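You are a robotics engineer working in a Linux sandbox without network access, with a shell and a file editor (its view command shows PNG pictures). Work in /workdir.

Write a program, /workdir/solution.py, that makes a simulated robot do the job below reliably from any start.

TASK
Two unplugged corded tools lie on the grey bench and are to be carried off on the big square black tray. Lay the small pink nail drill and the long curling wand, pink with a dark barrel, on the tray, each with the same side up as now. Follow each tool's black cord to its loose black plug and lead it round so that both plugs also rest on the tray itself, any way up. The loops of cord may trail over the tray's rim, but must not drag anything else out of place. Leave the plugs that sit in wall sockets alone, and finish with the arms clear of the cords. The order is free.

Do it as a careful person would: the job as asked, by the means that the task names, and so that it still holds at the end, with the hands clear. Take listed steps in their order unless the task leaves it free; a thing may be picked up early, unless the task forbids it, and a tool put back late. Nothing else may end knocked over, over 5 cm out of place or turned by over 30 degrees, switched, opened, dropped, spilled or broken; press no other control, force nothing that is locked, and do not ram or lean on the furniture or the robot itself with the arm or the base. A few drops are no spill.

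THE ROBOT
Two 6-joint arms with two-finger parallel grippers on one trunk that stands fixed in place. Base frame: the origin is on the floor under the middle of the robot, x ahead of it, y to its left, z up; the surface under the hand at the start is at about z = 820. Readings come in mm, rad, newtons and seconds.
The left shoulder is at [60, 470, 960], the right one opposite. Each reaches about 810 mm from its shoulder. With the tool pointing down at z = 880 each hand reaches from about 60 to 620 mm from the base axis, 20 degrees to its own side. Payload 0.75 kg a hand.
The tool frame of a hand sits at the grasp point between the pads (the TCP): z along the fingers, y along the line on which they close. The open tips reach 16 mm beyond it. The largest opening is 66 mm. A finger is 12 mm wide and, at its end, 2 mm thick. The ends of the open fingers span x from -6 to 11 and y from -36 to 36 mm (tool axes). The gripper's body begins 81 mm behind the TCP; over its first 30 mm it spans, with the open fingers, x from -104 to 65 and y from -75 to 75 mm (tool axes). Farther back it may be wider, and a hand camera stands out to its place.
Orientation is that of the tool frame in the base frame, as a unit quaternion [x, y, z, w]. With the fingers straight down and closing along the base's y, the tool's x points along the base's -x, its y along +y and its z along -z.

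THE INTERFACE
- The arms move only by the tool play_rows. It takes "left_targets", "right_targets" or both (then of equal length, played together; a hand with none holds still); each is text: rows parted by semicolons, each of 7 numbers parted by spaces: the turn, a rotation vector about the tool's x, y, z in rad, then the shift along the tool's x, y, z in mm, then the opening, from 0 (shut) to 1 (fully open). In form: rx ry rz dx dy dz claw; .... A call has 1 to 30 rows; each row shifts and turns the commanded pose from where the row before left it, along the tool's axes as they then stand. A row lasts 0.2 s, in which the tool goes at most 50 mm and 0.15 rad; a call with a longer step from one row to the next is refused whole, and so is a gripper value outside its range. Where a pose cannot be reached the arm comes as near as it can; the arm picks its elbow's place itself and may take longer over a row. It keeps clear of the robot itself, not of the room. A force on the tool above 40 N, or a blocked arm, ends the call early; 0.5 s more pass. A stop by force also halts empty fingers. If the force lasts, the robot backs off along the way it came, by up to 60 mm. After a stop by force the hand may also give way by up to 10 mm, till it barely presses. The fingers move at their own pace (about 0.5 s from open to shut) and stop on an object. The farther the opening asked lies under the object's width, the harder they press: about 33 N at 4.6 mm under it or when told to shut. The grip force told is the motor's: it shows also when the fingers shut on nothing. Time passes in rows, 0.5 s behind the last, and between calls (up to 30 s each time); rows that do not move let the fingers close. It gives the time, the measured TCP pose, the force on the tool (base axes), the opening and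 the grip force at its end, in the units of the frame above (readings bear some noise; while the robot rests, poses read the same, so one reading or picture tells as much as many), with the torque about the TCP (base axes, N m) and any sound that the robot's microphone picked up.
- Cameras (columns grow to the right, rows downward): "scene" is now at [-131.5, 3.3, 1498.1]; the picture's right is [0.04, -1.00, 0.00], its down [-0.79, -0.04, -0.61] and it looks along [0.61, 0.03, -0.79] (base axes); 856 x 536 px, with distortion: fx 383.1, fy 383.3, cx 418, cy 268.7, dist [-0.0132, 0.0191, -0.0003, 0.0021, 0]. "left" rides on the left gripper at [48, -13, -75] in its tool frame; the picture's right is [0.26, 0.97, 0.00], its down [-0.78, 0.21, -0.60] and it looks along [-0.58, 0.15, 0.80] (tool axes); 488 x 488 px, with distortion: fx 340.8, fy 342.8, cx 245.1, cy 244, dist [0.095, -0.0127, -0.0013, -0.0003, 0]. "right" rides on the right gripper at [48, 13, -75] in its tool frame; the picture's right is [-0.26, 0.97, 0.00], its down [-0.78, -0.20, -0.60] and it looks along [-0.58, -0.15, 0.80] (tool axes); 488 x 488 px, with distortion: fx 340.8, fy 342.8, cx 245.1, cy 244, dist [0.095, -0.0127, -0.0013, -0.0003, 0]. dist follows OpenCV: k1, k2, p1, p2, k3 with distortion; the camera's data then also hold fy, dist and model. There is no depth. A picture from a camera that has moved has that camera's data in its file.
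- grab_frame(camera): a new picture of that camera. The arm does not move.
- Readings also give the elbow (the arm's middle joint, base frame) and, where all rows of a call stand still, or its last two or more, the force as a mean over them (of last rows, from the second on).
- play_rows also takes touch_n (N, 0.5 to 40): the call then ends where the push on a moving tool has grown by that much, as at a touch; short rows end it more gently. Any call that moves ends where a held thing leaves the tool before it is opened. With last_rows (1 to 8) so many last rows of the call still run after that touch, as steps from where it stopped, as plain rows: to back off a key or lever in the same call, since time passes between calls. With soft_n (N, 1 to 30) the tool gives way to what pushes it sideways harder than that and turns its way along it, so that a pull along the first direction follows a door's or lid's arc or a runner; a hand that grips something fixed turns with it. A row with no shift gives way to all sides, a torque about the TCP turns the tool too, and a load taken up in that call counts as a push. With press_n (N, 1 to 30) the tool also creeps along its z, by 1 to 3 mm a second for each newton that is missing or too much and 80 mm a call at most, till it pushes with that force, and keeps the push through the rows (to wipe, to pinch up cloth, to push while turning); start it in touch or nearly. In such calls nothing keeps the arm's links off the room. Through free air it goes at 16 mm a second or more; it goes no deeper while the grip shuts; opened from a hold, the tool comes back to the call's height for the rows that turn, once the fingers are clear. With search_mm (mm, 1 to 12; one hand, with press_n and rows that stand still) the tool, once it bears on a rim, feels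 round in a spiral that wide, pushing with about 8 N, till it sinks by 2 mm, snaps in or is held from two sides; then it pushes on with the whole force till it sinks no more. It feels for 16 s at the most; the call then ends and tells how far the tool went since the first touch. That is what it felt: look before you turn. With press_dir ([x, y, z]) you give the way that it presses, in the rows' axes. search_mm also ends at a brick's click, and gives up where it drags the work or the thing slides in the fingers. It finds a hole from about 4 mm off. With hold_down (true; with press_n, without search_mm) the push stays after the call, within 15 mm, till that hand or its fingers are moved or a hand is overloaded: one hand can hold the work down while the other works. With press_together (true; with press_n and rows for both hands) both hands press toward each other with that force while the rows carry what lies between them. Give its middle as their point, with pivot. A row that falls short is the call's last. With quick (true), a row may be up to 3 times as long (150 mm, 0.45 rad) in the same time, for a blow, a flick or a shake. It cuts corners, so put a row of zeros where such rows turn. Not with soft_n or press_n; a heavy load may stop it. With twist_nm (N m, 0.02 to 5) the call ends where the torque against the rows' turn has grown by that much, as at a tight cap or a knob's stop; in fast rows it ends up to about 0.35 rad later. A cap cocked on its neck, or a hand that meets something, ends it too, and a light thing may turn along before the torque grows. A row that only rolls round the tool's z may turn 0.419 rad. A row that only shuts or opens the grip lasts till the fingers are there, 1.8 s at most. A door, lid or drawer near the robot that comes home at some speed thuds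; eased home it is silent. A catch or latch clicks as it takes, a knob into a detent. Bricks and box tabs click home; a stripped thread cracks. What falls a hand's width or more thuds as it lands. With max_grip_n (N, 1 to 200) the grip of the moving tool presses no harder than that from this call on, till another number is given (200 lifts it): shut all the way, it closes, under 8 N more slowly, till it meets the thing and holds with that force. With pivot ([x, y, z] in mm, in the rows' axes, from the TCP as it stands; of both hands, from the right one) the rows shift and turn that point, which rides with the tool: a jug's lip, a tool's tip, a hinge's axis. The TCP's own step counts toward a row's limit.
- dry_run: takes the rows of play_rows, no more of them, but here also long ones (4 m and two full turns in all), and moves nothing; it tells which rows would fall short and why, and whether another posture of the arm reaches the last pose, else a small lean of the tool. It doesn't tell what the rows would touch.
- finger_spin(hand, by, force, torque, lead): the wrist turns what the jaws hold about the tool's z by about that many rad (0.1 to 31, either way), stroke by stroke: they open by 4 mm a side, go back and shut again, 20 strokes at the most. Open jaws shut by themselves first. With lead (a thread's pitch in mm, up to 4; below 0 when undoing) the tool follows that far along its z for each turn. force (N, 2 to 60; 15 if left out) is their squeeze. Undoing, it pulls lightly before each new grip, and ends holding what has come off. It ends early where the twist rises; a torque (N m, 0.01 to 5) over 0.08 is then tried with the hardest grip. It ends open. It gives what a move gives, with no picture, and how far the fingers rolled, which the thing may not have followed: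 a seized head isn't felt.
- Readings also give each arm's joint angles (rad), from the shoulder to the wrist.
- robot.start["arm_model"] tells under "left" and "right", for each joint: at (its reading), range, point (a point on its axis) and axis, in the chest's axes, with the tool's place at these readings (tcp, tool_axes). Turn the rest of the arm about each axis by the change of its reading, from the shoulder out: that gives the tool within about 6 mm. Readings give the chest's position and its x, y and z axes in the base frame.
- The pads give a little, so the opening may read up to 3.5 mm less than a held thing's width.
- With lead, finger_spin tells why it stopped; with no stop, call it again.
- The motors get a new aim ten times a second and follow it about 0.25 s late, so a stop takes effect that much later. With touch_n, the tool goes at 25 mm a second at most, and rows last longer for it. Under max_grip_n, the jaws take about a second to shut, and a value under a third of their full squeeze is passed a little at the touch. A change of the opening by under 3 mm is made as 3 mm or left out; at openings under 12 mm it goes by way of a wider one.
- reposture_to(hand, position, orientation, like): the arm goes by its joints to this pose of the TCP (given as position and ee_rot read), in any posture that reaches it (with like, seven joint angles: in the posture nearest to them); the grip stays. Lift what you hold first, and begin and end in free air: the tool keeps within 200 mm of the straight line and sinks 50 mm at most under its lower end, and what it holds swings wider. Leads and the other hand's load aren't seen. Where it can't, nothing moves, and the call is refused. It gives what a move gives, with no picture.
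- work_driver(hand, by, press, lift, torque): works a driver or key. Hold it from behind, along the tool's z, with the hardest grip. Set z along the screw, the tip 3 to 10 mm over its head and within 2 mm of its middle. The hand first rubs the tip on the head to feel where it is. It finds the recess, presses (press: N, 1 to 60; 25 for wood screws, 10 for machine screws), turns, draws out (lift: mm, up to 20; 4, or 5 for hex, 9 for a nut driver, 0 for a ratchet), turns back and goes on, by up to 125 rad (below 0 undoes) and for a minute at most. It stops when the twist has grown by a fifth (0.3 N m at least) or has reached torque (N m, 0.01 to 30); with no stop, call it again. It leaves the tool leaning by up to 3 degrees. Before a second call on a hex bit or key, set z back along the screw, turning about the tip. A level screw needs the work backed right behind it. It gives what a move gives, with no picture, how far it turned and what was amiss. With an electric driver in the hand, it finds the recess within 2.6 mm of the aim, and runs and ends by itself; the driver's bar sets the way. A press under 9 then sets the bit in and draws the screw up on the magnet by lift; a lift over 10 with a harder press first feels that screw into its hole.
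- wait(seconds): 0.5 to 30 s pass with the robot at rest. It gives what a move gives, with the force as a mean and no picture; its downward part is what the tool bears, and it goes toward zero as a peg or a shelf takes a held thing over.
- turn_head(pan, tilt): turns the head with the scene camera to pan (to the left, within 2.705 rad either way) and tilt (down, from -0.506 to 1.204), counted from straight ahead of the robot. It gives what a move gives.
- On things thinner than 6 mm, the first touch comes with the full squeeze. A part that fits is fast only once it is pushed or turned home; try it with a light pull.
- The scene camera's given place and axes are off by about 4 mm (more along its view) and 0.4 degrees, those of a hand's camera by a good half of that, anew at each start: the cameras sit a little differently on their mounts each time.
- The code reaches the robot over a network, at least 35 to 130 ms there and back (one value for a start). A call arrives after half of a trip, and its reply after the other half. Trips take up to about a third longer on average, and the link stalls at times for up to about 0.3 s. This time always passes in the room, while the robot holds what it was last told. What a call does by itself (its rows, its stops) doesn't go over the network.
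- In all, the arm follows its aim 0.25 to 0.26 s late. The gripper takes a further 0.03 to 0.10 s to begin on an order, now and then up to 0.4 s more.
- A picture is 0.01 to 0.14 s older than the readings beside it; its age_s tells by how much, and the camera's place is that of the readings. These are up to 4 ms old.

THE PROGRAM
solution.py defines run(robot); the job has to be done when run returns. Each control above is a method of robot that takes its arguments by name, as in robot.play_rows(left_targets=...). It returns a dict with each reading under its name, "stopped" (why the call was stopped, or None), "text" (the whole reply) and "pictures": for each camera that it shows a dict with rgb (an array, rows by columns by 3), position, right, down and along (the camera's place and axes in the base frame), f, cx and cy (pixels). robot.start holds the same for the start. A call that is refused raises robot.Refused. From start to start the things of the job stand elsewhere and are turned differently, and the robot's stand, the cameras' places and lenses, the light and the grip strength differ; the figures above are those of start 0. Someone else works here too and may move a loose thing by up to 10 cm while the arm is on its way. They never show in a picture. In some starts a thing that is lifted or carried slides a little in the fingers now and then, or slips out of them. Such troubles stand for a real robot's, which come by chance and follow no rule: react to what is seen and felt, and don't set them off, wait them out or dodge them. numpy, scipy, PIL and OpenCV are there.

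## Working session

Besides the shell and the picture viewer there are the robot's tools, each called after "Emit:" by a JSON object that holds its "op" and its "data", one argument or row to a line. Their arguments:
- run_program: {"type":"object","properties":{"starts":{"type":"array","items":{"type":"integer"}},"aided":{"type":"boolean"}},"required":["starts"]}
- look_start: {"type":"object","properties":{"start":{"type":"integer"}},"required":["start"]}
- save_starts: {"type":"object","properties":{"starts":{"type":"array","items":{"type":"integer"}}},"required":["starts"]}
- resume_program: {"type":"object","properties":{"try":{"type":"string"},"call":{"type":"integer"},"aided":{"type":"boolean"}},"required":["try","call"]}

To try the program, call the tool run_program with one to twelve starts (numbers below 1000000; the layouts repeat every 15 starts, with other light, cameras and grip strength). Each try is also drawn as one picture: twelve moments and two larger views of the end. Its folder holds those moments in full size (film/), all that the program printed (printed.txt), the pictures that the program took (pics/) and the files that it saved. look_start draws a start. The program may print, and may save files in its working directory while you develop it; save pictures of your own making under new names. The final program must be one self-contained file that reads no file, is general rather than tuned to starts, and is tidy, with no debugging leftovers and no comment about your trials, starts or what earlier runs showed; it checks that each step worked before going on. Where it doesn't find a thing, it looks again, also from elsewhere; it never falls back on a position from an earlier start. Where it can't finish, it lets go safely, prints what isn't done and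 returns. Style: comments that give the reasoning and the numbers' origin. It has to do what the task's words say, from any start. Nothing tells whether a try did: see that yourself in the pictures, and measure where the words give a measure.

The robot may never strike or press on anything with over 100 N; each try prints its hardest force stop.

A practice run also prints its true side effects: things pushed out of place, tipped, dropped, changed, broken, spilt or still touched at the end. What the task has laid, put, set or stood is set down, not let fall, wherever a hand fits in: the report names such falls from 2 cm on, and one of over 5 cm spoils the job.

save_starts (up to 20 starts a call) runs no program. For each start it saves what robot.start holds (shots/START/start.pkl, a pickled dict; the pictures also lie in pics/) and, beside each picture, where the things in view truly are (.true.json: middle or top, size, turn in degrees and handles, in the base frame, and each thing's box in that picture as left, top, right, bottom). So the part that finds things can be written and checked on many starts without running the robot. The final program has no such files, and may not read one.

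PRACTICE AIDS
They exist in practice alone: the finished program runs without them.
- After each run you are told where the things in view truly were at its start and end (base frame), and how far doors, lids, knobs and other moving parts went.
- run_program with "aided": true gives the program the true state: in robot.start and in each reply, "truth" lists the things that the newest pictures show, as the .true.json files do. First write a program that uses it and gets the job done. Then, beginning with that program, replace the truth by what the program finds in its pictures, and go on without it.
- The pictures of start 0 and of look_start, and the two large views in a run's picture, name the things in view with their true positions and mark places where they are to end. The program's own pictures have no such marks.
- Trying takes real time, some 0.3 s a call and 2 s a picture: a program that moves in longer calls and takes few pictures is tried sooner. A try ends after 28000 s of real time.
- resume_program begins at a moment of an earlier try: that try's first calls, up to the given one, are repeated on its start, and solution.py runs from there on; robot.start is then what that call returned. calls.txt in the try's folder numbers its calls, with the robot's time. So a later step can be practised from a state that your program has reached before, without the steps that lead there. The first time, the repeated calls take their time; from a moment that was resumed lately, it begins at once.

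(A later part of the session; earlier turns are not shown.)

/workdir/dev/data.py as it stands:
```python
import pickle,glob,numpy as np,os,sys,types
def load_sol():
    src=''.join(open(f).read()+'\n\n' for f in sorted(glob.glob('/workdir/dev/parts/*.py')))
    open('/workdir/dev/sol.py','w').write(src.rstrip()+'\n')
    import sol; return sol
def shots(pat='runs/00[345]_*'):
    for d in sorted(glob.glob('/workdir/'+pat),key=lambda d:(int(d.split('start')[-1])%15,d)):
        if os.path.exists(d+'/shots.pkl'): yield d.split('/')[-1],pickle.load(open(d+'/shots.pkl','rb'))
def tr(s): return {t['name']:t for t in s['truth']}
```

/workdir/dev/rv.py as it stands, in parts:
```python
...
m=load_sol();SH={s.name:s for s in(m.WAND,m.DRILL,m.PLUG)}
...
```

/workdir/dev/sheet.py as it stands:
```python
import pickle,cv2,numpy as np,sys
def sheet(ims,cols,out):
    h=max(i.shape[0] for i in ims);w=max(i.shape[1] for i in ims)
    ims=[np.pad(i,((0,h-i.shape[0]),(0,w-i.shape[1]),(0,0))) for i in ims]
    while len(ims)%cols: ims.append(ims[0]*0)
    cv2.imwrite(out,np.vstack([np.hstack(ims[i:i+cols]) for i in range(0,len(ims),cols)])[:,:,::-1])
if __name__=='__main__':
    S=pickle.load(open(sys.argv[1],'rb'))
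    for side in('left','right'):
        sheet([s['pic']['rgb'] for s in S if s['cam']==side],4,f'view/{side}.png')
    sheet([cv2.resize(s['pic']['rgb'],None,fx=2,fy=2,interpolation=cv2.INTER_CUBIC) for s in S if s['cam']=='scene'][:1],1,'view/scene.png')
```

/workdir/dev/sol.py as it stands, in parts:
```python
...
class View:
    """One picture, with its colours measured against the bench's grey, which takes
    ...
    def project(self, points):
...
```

```bash
cd /workdir/dev && cat parts/77_clips.py; grep -v "^    " ../runs/028_start199/log.txt | grep -v "^roll\|^pairs\|attempt\|tray shift\|landed" | cut -c1-200; echo; grep -v "^    " ../runs/028_start208/log.txt | grep -v "^roll\|^pairs\|attempt\|tray shift\|landed"| cut -c1-200
```

```text
# ---------------------------------------------------------------- the hair clips
# A clip that a cord runs through would be carried off. It is slid off that cord first,
# and put back at the end, like any clip that a cord has pushed.

def is_astray(pose, home):
    """The task allows 50 mm and 30 degrees; the head camera may be off by a fifth of that."""
    return length(pose.position - home.position) > 40 or abs(wrap(pose.yaw - home.yaw)) > np.radians(24)


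def threading(survey, clip):
    """Where along a clip a cord runs through it, and that cord's points from there; or None."""
    view, xs = survey.view, np.arange(-42.0, 45.0, 2.0)
    ridge = clip.place(np.c_[xs, 0 * xs, np.interp(xs, *CLIP_RIDGE.T)])
    colour = view.sample(np.hypot(view.red, view.blue), np.array([ridge, ridge + 2 * UP])).max(0)
    if colour.min() < 0.65 * np.median(colour):     # a cord that lies on top halves the colour
        return None
    for line in survey.lines.values():
        points = resample(line, 300)
        (x, y, _), ways = clip.local(points).T, unit(ndimage.gaussian_filter1d(points, 4, axis=0, order=1))
        for k in np.flatnonzero((y[:-1] * y[1:] <= 0) & (np.abs(x[1:]) < CLIP.size[0] / 2)):
            if abs(ways[k] @ clip.axes[:, 1]) > 0.55:
                return x[k], points - points[k]
    return None


class ClipPlanner:
    """Picks the best of many random ways of moving one clip."""

    COUNT = 2000

    def __init__(self, survey, clips, colour, rng):
        self.bench, self.clip, self.rng = Bench(survey, DRILL), clips[colour], rng
        things = [(CLIP, pose) for pose in clips.values() if pose is not self.clip]
        things += list(survey.tools.items()) + [(PLUG, pose) for pose in survey.plugs.values()]
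        self.things = np.vstack([discs_at(shape, pose.position, pose.yaw) for shape, pose in things])
        self.cords = as_discs(np.vstack([resample(line, 80) for line in survey.lines.values()]))

    def crowding(self, discs):
        return (ramp(gaps(discs, self.things).min(1), 20, -10) + ramp(gaps(discs, self.cords).min(1), 20, -10))

    def best_move(self, holds, goals, yaw, cost):
        """Of these places along the clip for the fingers and these goals, the index of the
        best and a move for it; the move is None if the arm can do none."""
        clip, moves = self.clip, np.zeros((self.COUNT, 17))
        m = moves.T
        m[SIDE], m[FLIP] = np.sign(clip.position[1]), self.rng.choice(2, self.COUNT)
        m[[GOAL_X, GOAL_Y]] = (goals + np.outer(holds, along(yaw)))[:, :2].T
        m[GOAL_YAW], m[LIFT:DESCENT + 1] = yaw, CLEARANCE
        positions, axes = hand_paths(self.bench, CLIP, clip.position + np.outer(holds, along(clip.yaw)),
                                     np.full(self.COUNT, clip.yaw), moves, count=8)
        cost = (cost + 3 * self.crowding(discs_at(CLIP, goals, m[GOAL_YAW])) + ((holds - 10) / 50) ** 2
                + strain(moves[:, SIDE, None], positions, axes)
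                + self.bench.bumping(positions[:, :, None] + HAND_POINTS @ axes.swapaxes(-1, -2), 10))
        for k in (0, -1):
            cost += 3 * self.crowding(as_discs(positions[:, k, None] + [[-15], [15]] * axes[:, k, None, :, 1]))
        best = cost.argmin()
        return best, moves[best] if np.isfinite(cost[best]) else None

    def way_home(self, home):
        """(hold, move) that carries the clip back to about where it lay."""
        holds = self.rng.uniform(-28, CLIP_HINGE, self.COUNT)
        shifts = self.rng.uniform(-15, 15, (self.COUNT, 3)) * (1, 1, 0)
        best, move = self.best_move(holds, home.position + shifts, home.yaw, (length(shifts) / 25) ** 2)
        return holds[best], move

    def way_off(self, place, cord):
        """(hold, move, two shifts) that slide the clip along the cord into a free lane, and
        then lengthways off it. Jaws that hold the cord have to be opened at the handle;
        they go far enough to let the next clip pass."""
        rng, clip, in_jaws = self.rng, self.clip, place < CLIP_HINGE
        lanes = rng.choice(cord[length(cord) < 120], self.COUNT)
        pulls = np.outer(place + rng.uniform(*(100, 125) if in_jaws else (-76, -66), self.COUNT), clip.axes[:, 0])
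        view, height = self.bench.survey.view, self.bench.height
        dark = view.from_above((view.light < 0.65) * (1 - view.gaudy), TRACE_Z) > 0.5
        blocked = grown(opened(dark, 14), 6)    # wider than a cord
        blocked |= (height > 0) & (height != CLIP_HEIGHT)
        cost = 0.0
        for start, leg in ((0.0, lanes), (lanes, pulls)):
            for share in np.linspace(0.1, 1, 6):
                discs = discs_at(CLIP, clip.position + start + share * leg, clip.yaw)
                gap = gaps(discs, self.things).min(1)
                # A cord under the handle may come out by itself, which is not worth a push at other things.
                tight = ramp(gap, 24, -10) if in_jaws else np.where(gap > -2, ramp(gap, 8, -10), np.inf)
                cost += (length(leg) + 1) * (0.004 + 0.1 * tight ** 2 + 0.05 * blocked[cell_of(discs)].any(1))
        holds = np.full(self.COUNT, CLIP_HINGE + 12) if in_jaws else rng.uniform(-28, place - 24, self.COUNT)
        best, move = self.best_move(holds, clip.position + lanes + pulls, clip.yaw, cost)
        return holds[best], move, np.array([lanes[best], lanes[best] + pulls[best]])
doubts [0, 0] [('pi', 523, 435, -91), ('pu', 551, 437, -90), ('te', 521, 544, -92), ('ye', 554, 545, -83)]
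SURVEY 0 ('curl', 0, 0, 256) ('nail', 0, 0, 324)
UNTHREAD teal (np.float64(2.559600012339249), array([[-143.59, -293.4 ,    0.  ],
clip close [10.59  7.61  0.    0.01  0.    0.  ]
clip close [-0.45  4.66 -0.5  -0.    0.    0.  ]
doubts [0, 0] [('pi', 523, 435, -91), ('pu', 552, 437, -89), ('te', 488, 458, -90), ('ye', 551, 545, -83)]
SURVEY 5 ('curl', 0, 0, 256) ('nail', 0, 0, 328)
UNTHREAD yellow (np.float64(14.29419651837815), array([[-179.73, -282.76,    0.  ],
clip close [ 7.38  1.28 -1.   -0.05  0.    0.  ]
clip close [-0.73  5.39 -3.1   0.    0.    0.  ]
doubts [0, 0] [('pi', 523, 435, -92), ('pu', 551, 437, -88), ('te', 488, 459, -90), ('ye', 445, 474, -86)]
SURVEY 8 ('curl', 0, 0, 256) ('nail', 0, 0, 328)
PLAN curling wand 5.29 
close 9 curling wand [-2.9  8.1  1. ] 0.00 0.00 match 0.96
close 10 curling wand [ 2.  -5.9  1. ] -0.01 0.00 match 0.79
doubts [0, 0] [('pi', 523, 435, -91), ('pu', 551, 437, -88), ('te', 488, 459, -90), ('ye', 445, 474, -85)]
SURVEY 12 ('curl', 1, 0, 264) ('nail', 0, 0, 324)
PLAN curling wand 3.16 
close 13 plug [-1.1  1.7 -3.8] 0.15 -0.10 match 0.92
close 14 plug [ 6.2 -7.8 -3.8] -0.12 -0.19 match 0.83
doubts [0, 0] [('pi', 523, 435, -91), ('pu', 551, 437, -88), ('te', 488, 458, -90), ('ye', 444, 474, -85)]
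SURVEY 16 ('curl', 1, 1, 224) ('nail', 0, 0, 324)
PLAN nail drill 14.84 
close 17 nail drill [-0.1  4.5 -3.5] -0.01 0.00 match 0.88
close 18 nail drill [ 4.9  3.  -3. ] 0.00 0.00 match 0.90
doubts [0, 0] [('pi', 523, 436, -90), ('pu', 551, 437, -88), ('te', 485, 437, -80), ('ye', 445, 418, -64)]
SURVEY 20 ('curl', 1, 1, 220) ('nail', 1, 0, 356)
PLAN nail drill 5.87 
close 21 plug [12.5  1.   0. ] 0.12 0.00 match 0.91
close 22 plug [ 5.8  1.  -2.5] 0.05 0.06 match 0.86
doubts [0, 0] [('pi', 523, 435, -89), ('pu', 551, 436, -89), ('te', 485, 435, -80), ('ye', 447, 416, -65)]
SURVEY 24 ('curl', 1, 1, 216) ('nail', 1, 1, 340)
PUT BACK teal -3.57 [  0.     1.     0.     0.     0.     0.     0.     0.   523.53 560.54  -1.6   62.    62.    62.     0.     0.     0.  ]
clip close [ 5.99  3.47  0.   -0.    0.    0.  ]
clip close [-0.14  5.44 -0.5   0.    0.    0.  ]
STOP
doubts [0, 0] [('pi', 523, 435, -91), ('pu', 550, 437, -88), ('te', 479, 435, -78), ('ye', 447, 417, -64)]
SURVEY 27 ('curl', 1, 1, 216) ('nail', 1, 1, 336)
PUT BACK teal -12.33 [  0.     1.     0.     0.     0.     0.     0.     0.   521.15 569.04  -1.6   62.    62.    62.     0.     0.     0.  ]
clip close [ 4.7   3.94  1.   -0.04  0.    0.  ]
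clip close [ 0.56  3.59 -2.4   0.02  0.    0.  ]
STOP
doubts [0, 0] [('pi', 523, 435, -91), ('pu', 551, 437, -88), ('te', 473, 436, -77), ('ye', 447, 416, -63)]
SURVEY 30 ('curl', 1, 1, 216) ('nail', 1, 1, 336)
PUT BACK yellow -6.35 [  0.     1.     0.     0.     0.     0.     0.     0.   554.66 562.59  -1.45  62.    62.    62.     0.     0.     0.  ]
clip close [ 4.48  3.56  0.   -0.01  0.    0.  ]
clip close [-0.54  5.43 -1.5   0.01  0.    0.  ]
doubts [0, 0] [('pi', 523, 435, -91), ('pu', 551, 437, -89), ('te', 472, 436, -80), ('ye', 553, 555, -82)]
SURVEY 34 ('curl', 1, 1, 216) ('nail', 1, 1, 336)

doubts [0, 0] [('pi', 484, 497, -92), ('pu', 512, 499, -89), ('te', 482, 607, -92), ('ye', 514, 609, -84)]
SURVEY 0 ('curl', 0, 0, 176) ('nail', 0, 0, 172)
UNTHREAD pink (np.float64(3.8167500301281687), array([[-115.32, -229.56,    0.  ],
clip close [-3.1  10.11  5.   -0.07  0.    0.  ]
clip close [ 0.59 -3.82  2.5  -0.02  0.    0.  ]
doubts [0, 0] [('pi', 473, 397, -93), ('pu', 513, 498, -90), ('te', 482, 607, -92), ('ye', 514, 609, -84)]
SURVEY 5 ('curl', 0, 0, 176) ('nail', 0, 0, 176)
UNTHREAD purple (np.float64(34.548479031725), array([[-144.06, -199.94,    0.  ],
clip close [ 0.02  0.67  0.5  -0.06  0.    0.  ]
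clip close [-2.51 -3.28  0.8  -0.01  0.    0.  ]
doubts [0, 0] [('pi', 473, 396, -92), ('pu', 513, 538, -96), ('te', 483, 607, -91), ('ye', 517, 631, -75)]
SURVEY 8 ('curl', 0, 0, 176) ('nail', 0, 0, 184)
PLAN curling wand 9.87 
close 9 plug [  0.1 -15.3  -5. ] -0.26 -0.44 match 0.88
close 10 plug [ 1.6  3.9 -7.5] -0.06 -0.38 match 0.88
doubts [0, 0] [('pi', 473, 396, -93), ('pu', 513, 537, -96), ('te', 483, 608, -91), ('ye', 518, 631, -74)]
SURVEY 12 ('curl', 0, 1, 168) ('nail', 0, 0, 172)
PLAN curling wand 6.47 
close 13 curling wand [-10.7  -1.4  -5. ] 0.03 0.00 match 0.80
close 14 curling wand [ 2.3  2.3 -1.5] -0.01 0.00 match 0.90
doubts [0, 0] [('pi', 473, 396, -93), ('pu', 513, 538, -96), ('te', 482, 607, -92), ('ye', 517, 631, -75)]
SURVEY 16 ('curl', 1, 1, 268) ('nail', 0, 0, 176)
PLAN nail drill 5.87 
close 17 nail drill [-1.9 -0.3  1.5] -0.07 0.00 match 0.88
close 18 nail drill [-1.1 -2.8 -0.5] -0.02 0.00 match 0.82
doubts [0, 0] [('pi', 473, 396, -93), ('pu', 502, 536, -96), ('te', 484, 608, -90), ('ye', 519, 630, -74)]
SURVEY 20 ('curl', 1, 1, 268) ('nail', 1, 0, 264)
PLAN nail drill 3.05 
close 21 plug [-2.4  2.  -2.5] 0.14 -0.19 match 0.93
close 22 plug [ 0.8 -7.2  6.2] -0.03 0.10 match 0.90
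doubts [0, 0] [('pi', 540, 271, -92), ('pu', 502, 537, -97), ('te', 483, 607, -91), ('ye', 518, 630, -74)]
SURVEY 24 ('curl', 1, 1, 268) ('nail', 1, 1, 308)
PUT BACK pink 9.95 [  0.     1.     1.     0.     0.     0.     0.     0.   469.34 474.14  -1.6   62.    62.    62.     0.     0.     0.  ]
clip close [ 5.78 -2.79  2.5  -0.02  0.    0.  ]
clip close [-3.48 -2.18 -1.   -0.01  0.    0.  ]
doubts [0, 0] [('pi', 534, 272, -106), ('pu', 502, 537, -97), ('te', 483, 607, -91), ('ye', 518, 631, -74)]
SURVEY 27 ('curl', 1, 1, 268) ('nail', 1, 1, 316)
PUT BACK pink 20.86 [  0.     1.     1.     0.     0.     0.     0.     0.   468.87 468.53  -1.6   62.    62.    62.     0.     0.     0.  ]
clip close [ 6.84  7.14 -1.5  -0.03  0.    0.  ]
clip close [-3.57 -2.53  0.6   0.    0.    0.  ]
doubts [0, 0] [('pi', 504, 267, -81), ('pu', 502, 537, -97), ('te', 483, 607, -91), ('ye', 518, 630, -74)]
SURVEY 30 ('curl', 1, 1, 268) ('nail', 1, 1, 312)
```

```bash
cd /workdir/dev && cat rv.py; cat parts/70_bench.py
```

```text
# review of runs: one strip of surveys a run, with the planned path and the predicted cord
from data import *
import cv2,draw
from sheet import sheet
m=load_sol();SH={s.name:s for s in(m.WAND,m.DRILL,m.PLUG)}
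P=lambda f:m.Pose(f[:3],*f[3:])
def panel(s,txt,f):
    v=m.View(s['pic'],np.zeros((1,3)),np.ones(3,'f4'));im=draw.top(m,v)
    for n,col in(('nail drill',(255,0,0)),('curling wand',(0,200,0))):
        draw.dots(m,v,im,s['lines'][n],col,1+(f<.8))
        for Q in m.parts_of(m.PLUG,P(s['plugs'][n])): draw.hull(m,v,im,Q,col)
    if 'move' in s:
        draw.dots(m,v,im,s['path']*(1,1,0)+(0,0,828),(255,255,0),2);draw.line(m,v,im,s['future'],(0,120,255),1)
        mv=s['move'];txt+=' %s%s%d'%('TP'[int(mv[0])],'RL'[int(mv[1]>0)],max(mv[-6:-3]))
    return draw.crop(im,txt,f)
if __name__=='__main__':
    cols=int(sys.argv[1]);ims=[]
    for pat in sys.argv[2:]:
        for d,S in shots('runs/'+pat):
            row=[panel(s,'%s #%d'%(d[9:],i),1900/cols/640) for i,s in enumerate(S) if s['tag']=='survey'][:int(os.environ.get('MAX',99))]
            ims+=row+[row[0]*0]*(-len(row)%cols)
    sheet(ims,cols,'../view/a.png')
# ---------------------------------------------------------------- the bench as one cord meets it

def discs_at(shape, positions, yaws):
    """A thing's footprint as discs (x, y, radius), for one pose or many."""
    return shape.discs @ turn_z(yaws).swapaxes(-1, -2) + (positions * (1, 1, 0))[..., None, :]


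def gaps(first, second):
    """For each of the first discs, the gap to the nearest of the second."""
    first, second = first[..., None, :], second[..., None, :, :]
    return (length(first[..., :2] - second[..., :2]) - first[..., 2] - second[..., 2]).min(-1)


def tray_margin(tray, shape, discs):
    """How far inside the rim a thing lies. A plug's sleeve may stand out over it."""
    discs = discs[..., :1, :] if shape is PLUG else discs
    return (TRAY_INNER - TRAY_HALF - outside(tray, TRAY_SIZE, discs) - discs[..., 2]).min(-1)


def as_discs(nodes):
    return nodes * (1, 1, 0) + (0, 0, CORD_RADIUS)


class Bench:
    """Maps of all but one tool and its plug: the ground on which its cord lies, what
    that cord may drag or catch on, and what the hand has to clear."""

    def __init__(self, survey, shape):
        view, self.survey = survey.view, survey
        self.height, self.drag, self.snag = np.zeros((3,) + GRID.shape[:2], np.float32)
        on_bench = (GRID[..., 0] > survey.front_edge + 20) & (np.abs(GRID[..., 1]) < 740)
        free = on_bench & ~grown(view.from_above(survey.big + survey.covered, TRACE_Z) > 0.5, 14)

        def region(image, radius):
            return opened((view.from_above(image, TRACE_Z) > 0.5) & free, radius)

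        # Drag is the cost of each mm that a cord slides on a thing: light ones go along.
        # Snag is the cost of each mm that it presses on into a thing's side.
        foil = region(ndimage.binary_closing(blur(view.blue, 1.5) < -0.04, iterations=3), 20)
        self.add(grown(foil, 6), 1, drag=0.06)
        coloured = region(view.gaudy, 3)
        coloured |= region(view.pink, 3) & grown(coloured, 45)
        standing = region(view.light > 1.14, 10) & ~grown(foil, 10) | coloured & (GRID[..., 0] > 690)
        if survey.mixer is not None:
            standing &= outside(survey.mixer, MIXER_SIZE, GRID) > 30
        standing &= (GRID[..., 0] > 660) | (np.abs(GRID[..., 1]) > 540) & (GRID[..., 0] > 480)    # not glare
        self.add(grown(standing, 10), 150, drag=0.01)
        self.add(grown(coloured & ~standing, 14), CLIP_HEIGHT, drag=0.06, snag=0.06)
        if survey.mixer is not None:
            self.add(outside(survey.mixer, MIXER_SIZE, GRID) < 8, MIXER_SIZE[2], drag=0.001, snag=0.02)
        rim = outside(survey.tray, TRAY_SIZE, GRID)
        self.add(rim < 6, TRAY_SIZE[2], snag=0.004)
        self.add(rim < -11, TRAY_FLOOR - BENCH_Z)

        other = other_tool(shape)
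        self.others = np.vstack([discs_at(s, p.position, p.yaw)
                                 for s, p in ((other, survey.tools[other]), (PLUG, survey.plugs[other]))])
        self.other_cord = as_discs(survey.lines[other])
        self.add(np.any([grown(marked(self.others[self.others[:, 2] > r - 8]), r) for r in (12, 20, 28)], 0),
                 36, drag=0.01, snag=0.03)

        # For each cell: the ground's height and slope, and the scale's nearest side as a plane.
        lying = blur(self.height * (self.height < 100), 5)
        self.off_scale = GRID[..., 0] + 1e3
        if survey.scale is not None:
            plate = opened(outside(survey.scale, SCALE_SIZE, GRID) < 0, 25)
            self.off_scale = blur(distance_to(plate) - distance_to(~plate), 2)
            self.add(self.off_scale < 8, SCALE_SIZE[2], drag=0.002)
        self.outward = along(heading(np.dstack(np.gradient(self.off_scale))))
        self.ground = np.float32(np.dstack([BENCH_Z + lying, *np.gradient(lying, CELL), self.outward[..., :2],
                                            self.off_scale - (self.outward * GRID).sum(-1)]))
        self.tall = np.where(self.height > 100, 320, self.height)   # any of them may be the lamp
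        self.tall[MAP_X < 200] = 20                                 # the robot's base
        self.tall[MAP_X > 800] = 300                                # the row of bottles
        for side in (1, -1):
            self.tall[length((GRID - shoulder_of(side))[..., :2]) < 100] = 200
        if survey.mixer is not None:
            x, y, _ = np.moveaxis(survey.mixer.local(GRID), -1, 0)
            self.tall[(np.abs(y) < 55) & (x > -140)] = 500          # its head overhangs its foot
            self.add((np.abs(y) < 50) & (x > 50), 500, drag=0.02)
        self.overhung = ramp(distance_to(self.tall > 400), 50, 0)
        self.room = distance_to((self.tall > 0) | ~on_bench)
        self.cord = self.cord_points(shape)
        self.way_round = None if survey.scale is None else self.way_along_cord()

    def add(self, mask, height, drag=0.0, snag=0.0):
        self.height[mask], self.drag[mask], self.snag[mask] = height, drag, snag

    def cord_points(self, shape):
        """The traced cord as the model's nodes: on the ground, and rising to its two ends."""
        survey, view = self.survey, self.survey.view
        tool, plug, line = survey.tools[shape], survey.plugs[shape], survey.lines[shape].copy()
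        line[[0, -1]] = view.at_height(np.array([tool.place(shape.anchor), plug.place(PLUG.anchor)]), TRACE_Z)
        points = resample(line, LINKS)[1:]
        cells = cell_of(points)
        depth = -self.off_scale[cells]
        z = self.ground[cells][:, 0] + CORD_RADIUS
        if depth.max() < 25:    # a cord that only skirts the scale lies beside or behind it
            points += self.outward[cells] * (depth + 6).clip(0)[:, None]
        else:
            z += SCALE_SIZE[2] * ramp(depth, -70, -10)
        z[-3:] = np.maximum(z[-3:], plug.position[2] - np.array([20, 10, 0]))
        z[0] = max(z[0], tool.position[2] - 6)
        return np.vstack([view.at_height(points, z), plug.position])

    def way_along_cord(self):
        """Waypoints that lead the plug back along its cord, above the scale and ever higher.
        The height stays under the length passed, so the cord peels off the bench slack."""
        scale, heights = self.survey.scale, np.array([250.0, 330, 420, 505, 570, 580])
        passed = [250, 370, 460, 540, 620, 740]
        points = scale.local(resample(self.cord[::-1], 760)[passed])
        points = scale.place(np.clip(points, (-np.inf, -SCALE_SIZE[1] / 2, 0), (np.inf, SCALE_SIZE[1] / 2, 0)))
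        shoulder = shoulder_of(np.sign(scale.position[1]))
        out = (points - shoulder) * (1, 1, 0)
        reach = np.sqrt((WRIST_REACH + HAND - 35) ** 2 - (BENCH_Z + heights - shoulder[2]) ** 2)
        return points - unit(out) * (length(out) - reach).clip(0)[:, None] + np.outer(heights, UP)

    def rubbing(self, before, after):
        """The cost of one step of the cords' motion."""
        cells = cell_of(after)
        top, moved = BENCH_Z + self.height[cells], np.maximum(length((after - before)[..., :2]) - 0.5, 0)
        return (moved * (self.drag[cells] * ramp(after[..., 2] - top, 22, 6)
                         + self.snag[cells] * ramp(before[..., 2] - top, -1, -10)
                         + 0.03 * self.overhung[cells] * ramp(after[..., 2] - BENCH_Z, 100, 170))).max(-1)

    def nearing(self, before, after):
        """The cost of a low stretch of cord closing in on the scale sideways, as if to slip under it."""
        cells = cell_of(after)
        outward, tangents = self.outward[cells], unit(np.gradient(after, axis=1))
        closing = (((before - after) * outward).sum(-1) - 0.3).clip(0) * (1 - (tangents * outward).sum(-1) ** 2)
        return 0.15 * (closing * ramp(self.off_scale[cells], 50, 15) * ramp(after[..., 2] - SCALE_TOP, 1, -8)).max(-1)

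    def lasso(self, cords):
        """How surely each cord lies round the scale, as seen from the tray."""
        cells = cell_of(cords)
        beyond = (self.outward[cells] * unit(cords - self.survey.tray.position)).sum(-1)
        return ramp((ramp(cords[..., 2] - SCALE_TOP, 5, -5) * ramp(self.off_scale[cells], 160, 100)
                     * ramp(beyond, 0.2, 0.6)).mean(-1), 0.18, 0.33)

    def bumping(self, points, clearance):
        """The cost of these points of a hand or its load coming near what stands about."""
        room = points[..., 2] - BENCH_Z - self.tall[cell_of(points)]
        return 6 * ramp(room.reshape(len(points), -1).min(1), clearance, clearance - 25)
```

```bash
cd /workdir/dev && cat > cl.py <<'E'
# clip region crops of every survey + hand pictures taken at clips
from data import *
import cv2
from sheet import sheet
from rv import m
ims=[]
for d,S in shots('runs/'+sys.argv[1]):
    for i,s in enumerate(S):
        if len(sys.argv)>2 and str(i) not in sys.argv[2].split(','): continue
        if s['cam']=='scene':
            if s['tag']!='survey' and len(sys.argv)<3: continue
            v=m.View(s['pic'],np.zeros((1,3)),np.ones(3,'f4'));u,w=v.project(np.array([500,float(os.environ.get('Y',450)),820.])).astype(int)
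            u=max(u,100);im=cv2.resize(s['pic']['rgb'][w-100:w+100,u-100:u+100],(470,470),interpolation=cv2.INTER_CUBIC)
        elif s['tag']=='' and i>2 or len(sys.argv)>2: im=cv2.resize(s['pic']['rgb'],(470,470))
        else: continue
        cv2.putText(im,'%s #%d'%(d[9:],i),(2,18),0,.7,(255,0,0),2);ims.append(im)
sheet(ims,4,'../view/a.png')
E
python cl.py '028*199'; grep -A14 "PUT BACK teal" ../runs/028_start199/log.txt | cut -c1-220
```

```text
PUT BACK teal -3.57 [  0.     1.     0.     0.     0.     0.     0.     0.   523.53 560.54  -1.6   62.    62.    62.     0.     0.     0.  ]
    left 293.90 [480. 463. 968.] [-5.7 -0.7  1.7] F [-15.5, 0.4, -2.6] w 65.90 q [ 0.01  0.23  0.    1.58  0.02  1.35 -1.38] 
    left 294.70 [480. 463. 938.] [-1.9 -1.6  7.1] F [2.4, 1.4, 6.0] w 65.90 q [ 0.01  0.25  0.    1.64  0.02  1.25 -1.38] 
clip close [ 5.99  3.47  0.   -0.    0.    0.  ]
    left 296.20 [492. 443. 875.] [ 1.6 -0.5  4.7] F [2.6, 0.2, 6.2] w 65.90 q [ 0.06  0.38  0.    1.67  0.02  1.09 -1.35] 
clip close [-0.14  5.44 -0.5   0.    0.    0.  ]
    left 297.60 [492. 443. 875.] [ 1.6 -0.6  2.1] F [2.3, 0.4, 3.1] w 27.80 q [ 0.06  0.39  0.    1.67  0.02  1.09 -1.35] 
    left 298.80 [489. 448. 835.] [ 2.  -3.2  4.4] F [3.7, -0.5, 5.7] w 27.80 q [ 0.05  0.44  0.    1.72  0.02  0.97 -1.35] 
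    left 299.90 [489. 448. 835.] [ 3.9 -2.8  7. ] F [4.1, -0.8, 9.5] w 9.90 q [ 0.05  0.43  0.    1.72  0.02  0.97 -1.35] 
    left 301.70 [529. 570. 882.] [ -43.3 -118.1   -1.7] F [-5.0, 1.5, -1.8] w 0.00 q [ 0.04  0.38  0.    1.66  0.01  1.13 -1.37] stopped in row 4 (left hand): the held thing left the tool; the commanded pose is now the m
STOP
    left 302.70 [486. 452. 881.] [0.1 0.  0. ] F [-5.5, -0.5, -1.5] w 0.00 q [ 0.04  0.38  0.    1.66  0.01  1.13 -1.37] 
    left 304.70 [ 489.  453. 1016.] [ -2.1  -0.8 -12.5] F [0.0, 0.4, -8.0] w 0.00 q [ 0.04  0.29  0.    1.38  0.01  1.54 -1.37] 
    left 307.50 [ 320.  470. 1120.] [ 3.7 -2.1 -1.3] F [12.7, 0.3, 5.4] w 65.60 q [ 0.01 -0.3   0.    1.69  0.    1.75  0.  ] 
roll curling wand 0.00 0.21
--
PUT BACK teal -12.33 [  0.     1.     0.     0.     0.     0.     0.     0.   521.15 569.04  -1.6   62.    62.    62.     0.     0.     0.  ]
    left 316.40 [471. 472. 968.] [-3.  -1.4  2.5] F [-14.4, -0.7, -2.7] w 65.60 q [-0.    0.2   0.    1.62  0.    1.32 -1.36] 
    left 317.20 [471. 472. 938.] [ 3.1 -1.3  7.2] F [1.9, -0.7, 6.7] w 65.60 q [-0.    0.23  0.    1.66  0.    1.24 -1.36] 
clip close [ 4.7   3.94  1.   -0.04  0.    0.  ]
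    left 318.80 [478. 452. 876.] [3.  1.2 8.7] F [3.5, 0.7, 6.3] w 65.60 q [ 0.04  0.33  0.    1.73  0.    1.06 -1.36] 
clip close [ 0.56  3.59 -2.4   0.02  0.    0.  ]
    left 320.30 [478. 452. 876.] [2.6 1.3 6.1] F [-5.6, 1.3, 1.4] w 27.80 q [ 0.04  0.34  0.    1.73  0.    1.06 -1.36] 
    left 321.70 [479. 454. 831.] [ 4.2 -0.7  9.8] F [4.2, 0.3, 6.9] w 27.80 q [ 0.04  0.41  0.    1.77  0.    0.95 -1.35] 
    left 322.90 [479. 454. 831.] [ 3.7 -0.5  8.8] F [-3.4, 1.2, 4.9] w 9.90 q [ 0.04  0.41  0.    1.77  0.    0.94 -1.35] 
    left 324.60 [526. 577. 880.] [ -47.6 -120.2    3.4] F [-5.1, -0.5, -1.4] w 0.00 q [ 0.03  0.35  0.    1.7   0.    1.12 -1.35] stopped in row 4 (left hand): the held thing left the tool; the commanded pose is now the 
STOP
    left 325.60 [479. 457. 884.] [0. 0. 0.] F [-6.1, 0.2, -2.0] w 0.00 q [ 0.03  0.35  0.    1.7   0.    1.12 -1.35] 
    left 327.50 [ 482.  457. 1019.] [  1.4   0.7 -14.3] F [-0.1, 0.4, -9.2] w 0.00 q [ 0.03  0.27  0.    1.41  0.    1.53 -1.35] 
    left 330.30 [ 320.  470. 1120.] [ 1.2 -0.1 -1.6] F [12.7, -0.3, 5.9] w 65.60 q [-0.   -0.31  0.    1.7   0.    1.75 -0.01] 
roll curling wand -5.00 0.21
```

View /workdir/view/a.png

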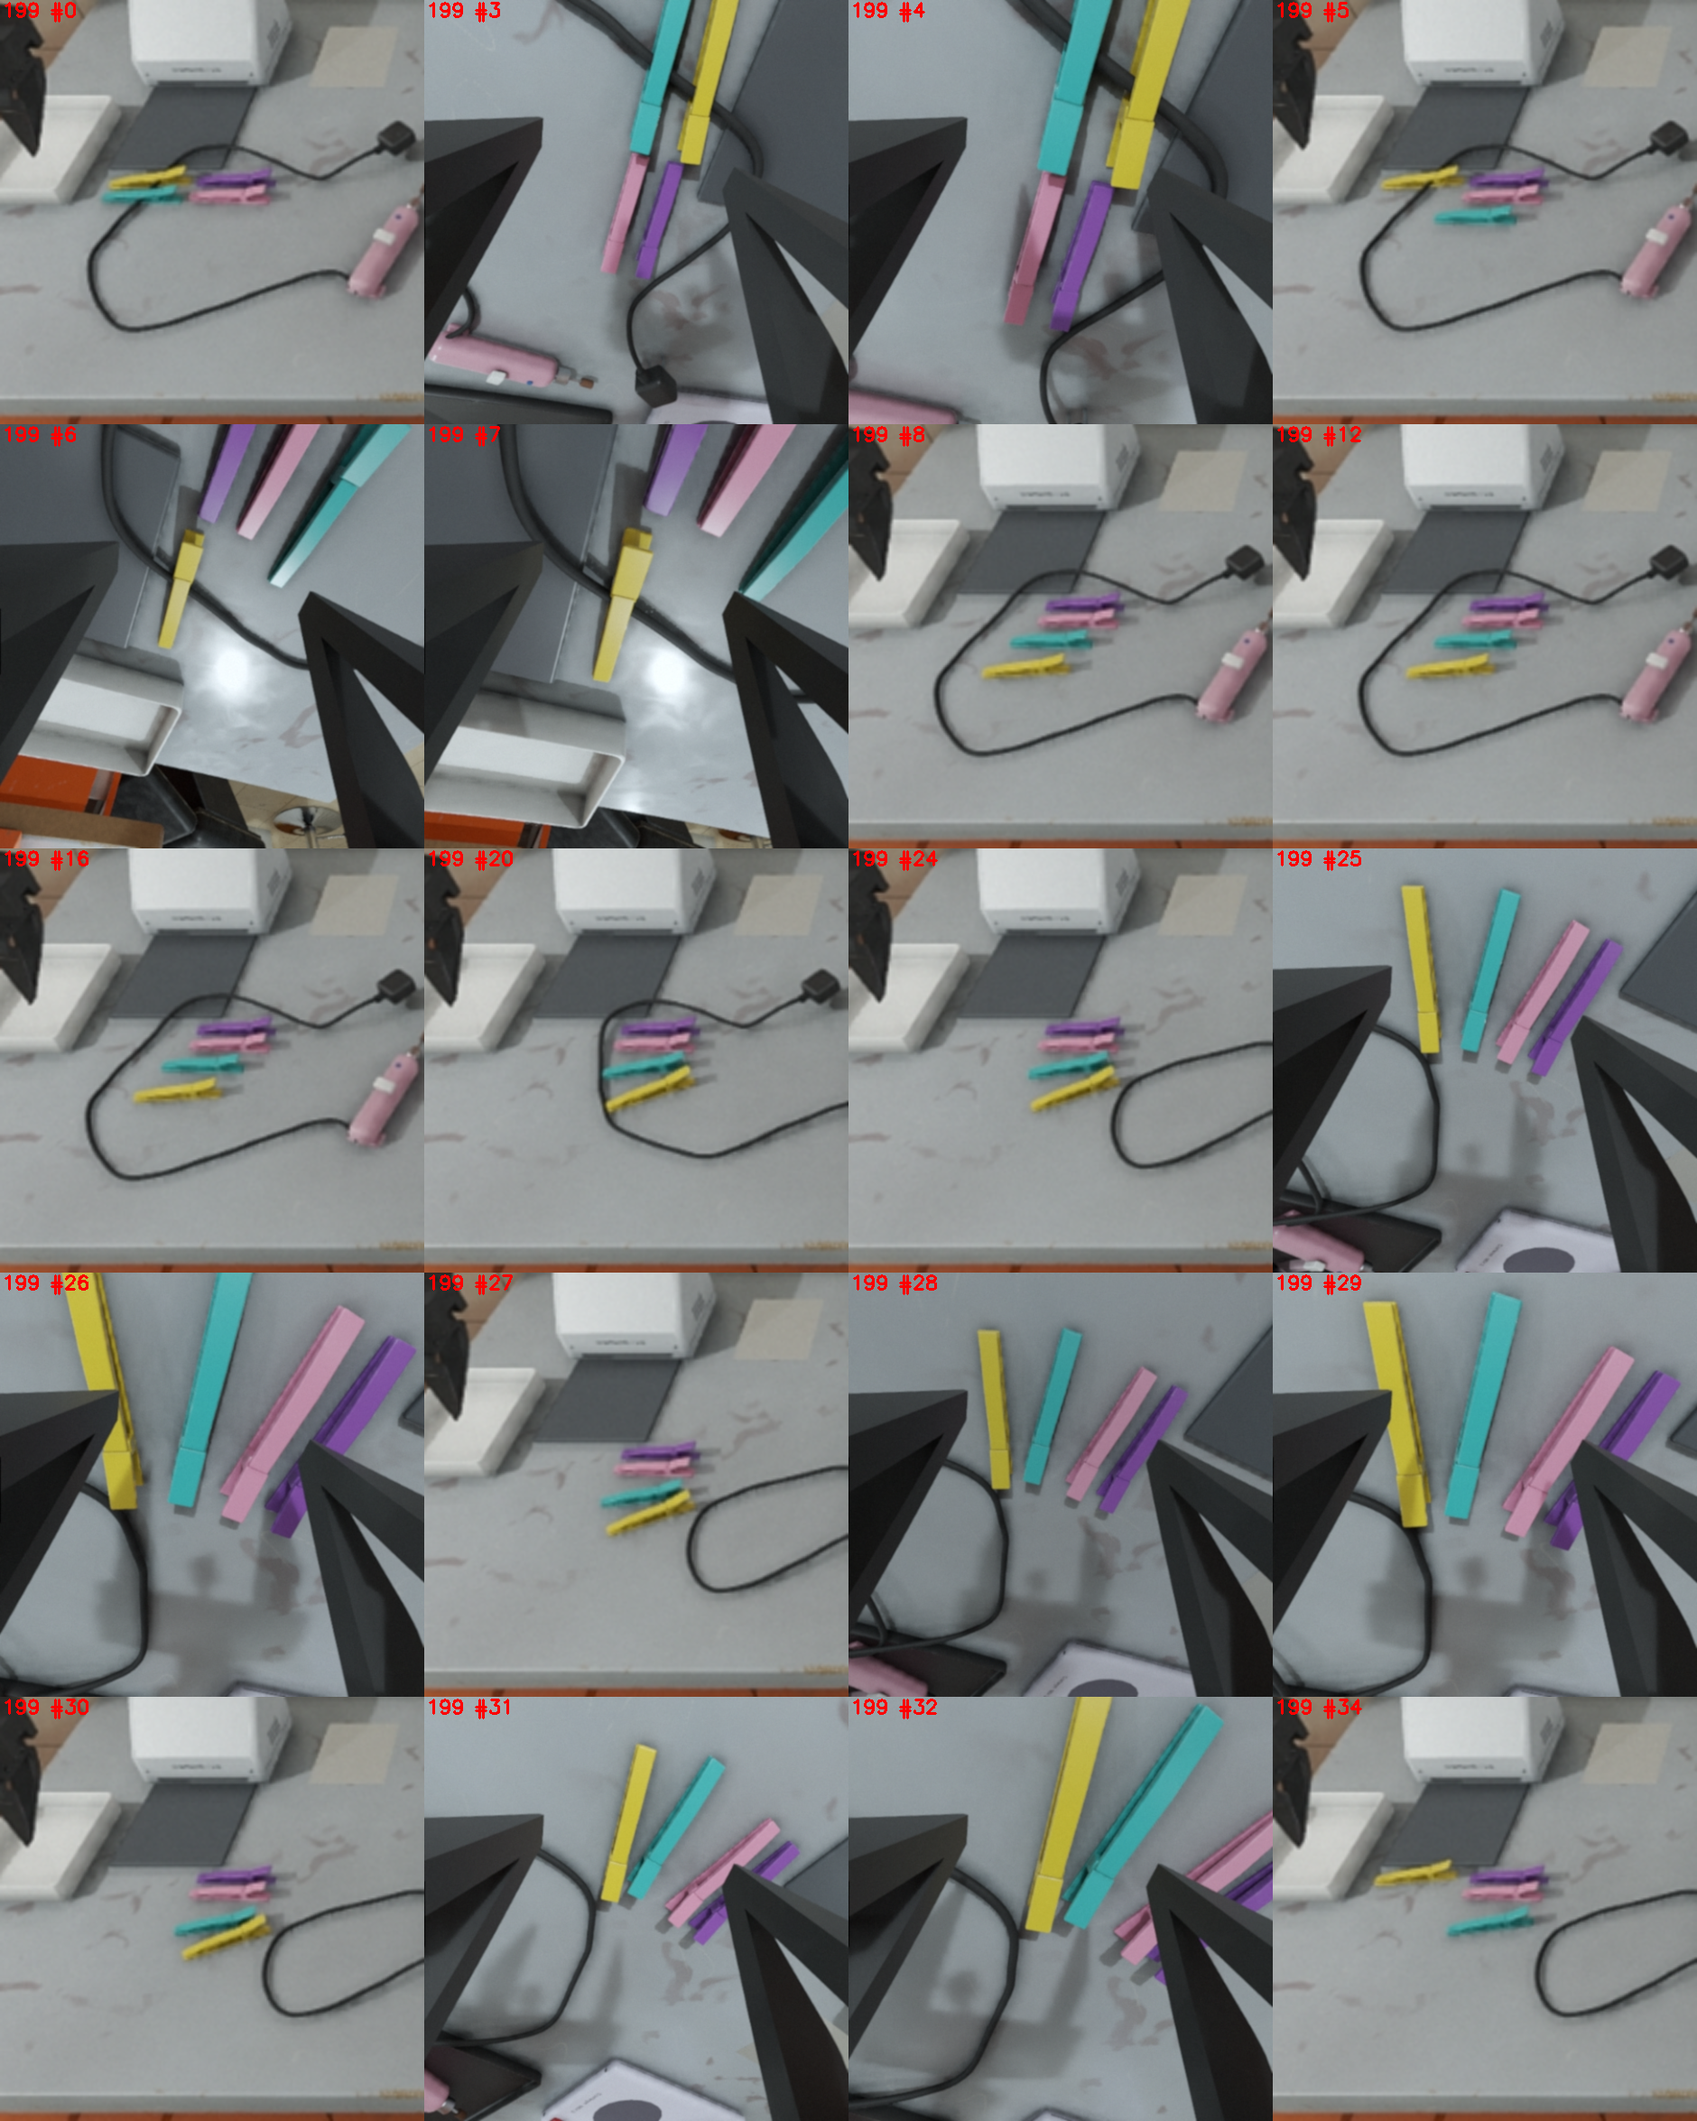

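```bash
cd /workdir/dev && for f in $(grep -l "PUT BACK" ../runs/*/log.txt); do echo $f; awk '/PUT BACK/{p=1;print substr($0,1,24)} /roll|doubts|pairs/{p=0} p&&/ w (27|28|9|10|11|12|0)\./{print}' $f | sed 's/ q \[[^]]*\]//' | cut -c1-150; done; python cl.py '028*208'
```

```text
../runs/022_start161/log.txt
PUT BACK teal 19.20 [  0
    left 285.80 [459. 616. 881.] [-0.1 -3.2 -1.2] F [3.0, 0.7, 5.5] w 28.10 
    left 287.00 [460. 619. 838.] [-0.5 -4.2  0.3] F [3.7, 1.3, 5.7] w 28.10 
    left 288.20 [460. 619. 838.] [-0.5 -4.2 -0.2] F [-8.5, -3.3, 4.1] w 12.20 
    left 290.20 [464. 586. 880.] [-2.2 -2.6 -5.1] F [9.1, 3.1, 2.3] w 11.80 
    left 291.50 [464. 586. 860.] [-1.1 -2.8  0.9] F [3.3, 2.0, 5.3] w 11.80 
    left 292.70 [465. 588. 834.] [ 1.7 -4.1  4.8] F [2.3, 0.5, 15.8] w 11.80 
    left 293.80 [465. 588. 834.] [ 1.8 -4.2  2.3] F [4.1, 1.7, 10.2] w 27.40 
    left 295.80 [467. 584. 969.] [ -2.6  -2.8 -17.9] F [-0.4, -0.6, -8.1] w 27.70 
../runs/022_start163/log.txt
PUT BACK pink 21.32 [  0
    left 468.80 [470. 376. 877.] [ 0.6 -4.7  2.3] F [-5.3, 0.6, 2.8] w 28.10 
    left 469.90 [469. 377. 835.] [ 0.8 -5.2  3.9] F [2.4, 0.2, 5.7] w 28.10 
    left 471.10 [469. 377. 835.] [ 0.5 -5.2  2.3] F [-6.8, 2.0, 3.5] w 12.20 
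    left 473.90 [470. 467. 881.] [-0.8 -3.6 -1. ] F [5.7, -1.8, 3.7] w 12.20 
    left 475.20 [470. 467. 860.] [-0.4 -3.6  3.7] F [1.8, -0.4, 5.3] w 12.20 
    left 476.40 [470. 471. 831.] [ 2.  -6.1  7. ] F [-1.0, -1.2, 13.5] w 12.20 
    left 477.50 [470. 471. 831.] [ 2.6 -6.   5.2] F [-0.4, -0.5, 11.4] w 28.10 
    left 479.50 [473. 465. 966.] [ -1.9  -3.  -16.3] F [1.5, 0.1, -8.0] w 28.10 
../runs/022_start169/log.txt
PUT BACK teal 21.08 [  0
    left 318.30 [481. 405. 877.] [ 1.2 -2.   4.2] F [4.2, 0.2, 5.5] w 28.10 
    left 319.50 [481. 412. 834.] [ 2.2 -4.4  5.6] F [2.9, -1.5, 6.9] w 28.10 
    left 320.70 [481. 412. 834.] [ 2.2 -3.9  4.1] F [-7.1, -0.3, 3.9] w 11.70 
    left 324.10 [522. 545. 882.] [ 1.3 -3.4  2.3] F [0.5, -0.7, 4.9] w 11.70 
    left 325.40 [522. 545. 860.] [ 1.5 -3.2  3.5] F [3.7, -0.3, 5.9] w 11.70 
    left 326.60 [521. 548. 831.] [ 2.6 -3.7  5.9] F [4.5, 0.6, 9.4] w 11.70 
    left 327.90 [521. 548. 831.] [ 3.6 -3.7  5.1] F [-0.7, -1.0, 6.2] w 27.20 
    left 329.90 [524. 544. 966.] [ -0.1  -0.5 -21.3] F [-2.4, -0.1, -7.8] w 27.90 
PUT BACK yellow 6.35 [  
    left 346.20 [506. 427. 878.] [ 2.  -1.5  4. ] F [5.3, 0.3, 6.4] w 27.90 
    left 347.60 [505. 431. 833.] [ 2.9 -3.3  6.1] F [4.0, -2.0, 6.8] w 27.90 
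    left 348.80 [505. 431. 833.] [ 2.8 -3.2  5.7] F [-1.6, 0.5, 5.1] w 11.70 
    left 350.60 [570. 553. 881.] [ -64.3 -122.    -0.6] F [8.2, -1.0, 2.4] w 0.00 stopped in row 4 (left hand): the held thing left the tool; the comm
    left 351.60 [506. 431. 881.] [0. 0. 0.] F [9.9, -0.7, 3.1] w 0.00 
    left 353.60 [ 510.  433. 1016.] [ -0.3  -0.8 -14.2] F [-0.9, -0.4, -8.3] w 0.00 
PUT BACK yellow 7.20 [  
    left 369.70 [498. 425. 874.] [3.3 0.7 8.5] F [3.7, -0.5, 6.4] w 27.50 
    left 371.10 [495. 430. 829.] [ 3.6 -1.9  8.6] F [3.8, -1.8, 5.8] w 27.50 
    left 372.40 [495. 430. 829.] [ 3.2 -1.6  8.1] F [5.5, -0.9, 8.5] w 11.70 
    left 376.00 [570. 553. 882.] [-0.8 -2.1  6.3] F [-8.6, -2.2, 1.8] w 11.70 
    left 377.40 [570. 553. 860.] [ 1.8 -0.5  9.6] F [5.2, 0.4, 5.5] w 11.70 
    left 378.80 [568. 553. 825.] [ 4.1 -0.2 14.9] F [10.2, 1.4, 17.9] w 11.70 
    left 380.00 [568. 553. 825.] [ 2.6  0.2 13. ] F [-0.6, -0.6, 12.2] w 27.00 
    left 382.00 [570. 553. 960.] [ -1.7  -0.4 -17.1] F [-1.1, 0.2, -7.7] w 27.90 
../runs/028_start199/log.txt
PUT BACK teal -3.57 [  0
    left 297.60 [492. 443. 875.] [ 1.6 -0.6  2.1] F [2.3, 0.4, 3.1] w 27.80 
    left 298.80 [489. 448. 835.] [ 2.  -3.2  4.4] F [3.7, -0.5, 5.7] w 27.80 
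    left 299.90 [489. 448. 835.] [ 3.9 -2.8  7. ] F [4.1, -0.8, 9.5] w 9.90 
    left 301.70 [529. 570. 882.] [ -43.3 -118.1   -1.7] F [-5.0, 1.5, -1.8] w 0.00 stopped in row 4 (left hand): the held thing left the tool; the com
    left 302.70 [486. 452. 881.] [0.1 0.  0. ] F [-5.5, -0.5, -1.5] w 0.00 
    left 304.70 [ 489.  453. 1016.] [ -2.1  -0.8 -12.5] F [0.0, 0.4, -8.0] w 0.00 
PUT BACK teal -12.33 [  
    left 320.30 [478. 452. 876.] [2.6 1.3 6.1] F [-5.6, 1.3, 1.4] w 27.80 
    left 321.70 [479. 454. 831.] [ 4.2 -0.7  9.8] F [4.2, 0.3, 6.9] w 27.80 
    left 322.90 [479. 454. 831.] [ 3.7 -0.5  8.8] F [-3.4, 1.2, 4.9] w 9.90 
    left 324.60 [526. 577. 880.] [ -47.6 -120.2    3.4] F [-5.1, -0.5, -1.4] w 0.00 stopped in row 4 (left hand): the held thing left the tool; the co
    left 325.60 [479. 457. 884.] [0. 0. 0.] F [-6.1, 0.2, -2.0] w 0.00 
    left 327.50 [ 482.  457. 1019.] [  1.4   0.7 -14.3] F [-0.1, 0.4, -9.2] w 0.00 
PUT BACK yellow -6.35 [ 
    left 341.90 [446. 424. 872.] [3.1 0.3 6.8] F [4.1, 0.0, 6.2] w 27.50 
    left 343.10 [444. 431. 830.] [ 4.  -0.5  6.8] F [1.8, -0.5, 8.8] w 27.80 
    left 344.30 [444. 431. 830.] [ 4.  -0.9  6.6] F [5.9, -1.8, 11.6] w 11.80 
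    left 348.50 [558. 572. 881.] [ 0.5 -1.2  5. ] F [-0.9, -0.5, 4.8] w 11.80 
    left 349.80 [558. 572. 860.] [ 2.1 -0.7  5.5] F [5.0, 0.1, 6.4] w 11.80 
    left 351.10 [556. 573. 829.] [ 3.8 -1.5  7.9] F [4.7, 0.8, 8.5] w 11.80 
    left 352.50 [556. 573. 829.] [ 5.7 -1.1  7.1] F [10.6, 2.1, 6.0] w 27.50 
    left 354.50 [562. 572. 964.] [ -0.8  -0.4 -21.7] F [-0.9, 0.1, -9.6] w 27.80 
../runs/028_start206/log.txt
PUT BACK teal 13.86 [  0
    left 266.50 [452. 621. 878.] [ 2.8 -1.3  3.1] F [1.6, 0.4, 5.8] w 28.10 
    left 267.90 [452. 624. 833.] [ 3.1 -2.5  3.4] F [3.6, 1.0, 5.6] w 28.10 
    left 269.10 [452. 624. 833.] [ 3.6 -2.5  2.8] F [6.9, 1.8, 8.6] w 11.80 
    left 271.10 [464. 593. 880.] [ 1.6 -0.7 -0. ] F [6.9, 3.9, 4.4] w 11.80 
    left 272.50 [464. 593. 860.] [ 3.3 -1.9  3.1] F [3.4, 2.0, 6.2] w 11.80 
    left 273.70 [461. 595. 831.] [ 4.3 -3.9  4.2] F [5.0, 0.1, 12.3] w 11.80 
    left 274.90 [461. 595. 831.] [ 6.2 -3.8  4.6] F [-1.0, -0.7, 6.9] w 27.40 
    left 277.00 [467. 591. 966.] [ -0.6  -3.1 -17.9] F [-0.6, -0.5, -9.7] w 27.80 
../runs/028_start208/log.txt
PUT BACK pink 9.95 [  0.
    left 272.20 [546. 261. 878.] [-0.1 -2.7  1.4] F [2.8, -1.6, 3.3] w 27.70 
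    left 273.40 [542. 259. 836.] [ 3.1 -1.1  6.1] F [3.2, -0.9, 5.3] w 27.70 
    left 275.70 [542. 259. 836.] [ 3.3 -1.9  5.2] F [-1.8, 1.9, 3.8] w 28.40 
    left 277.70 [545. 257. 971.] [  0.2  -1.5 -21.8] F [1.0, 0.3, -6.9] w 28.40 
PUT BACK pink 20.86 [  0
    left 292.70 [531. 261. 874.] [ 0.7 -4.1  3.5] F [-10.5, 3.7, 1.4] w 28.10 
    left 293.90 [530. 261. 834.] [ 3.5 -4.7 13.5] F [7.9, -4.0, 16.9] w 28.40 
    left 295.00 [530. 261. 834.] [ 2.8 -4.5  7.6] F [2.0, -0.7, 7.0] w 0.00 
    left 296.20 [530. 261. 834.] [ 2.7 -4.4  7.2] F [-1.3, 0.4, 6.3] w 27.70 
    left 298.20 [533. 256. 969.] [ -1.   -0.9 -21.8] F [0.8, 0.2, -7.2] w 28.10 
```

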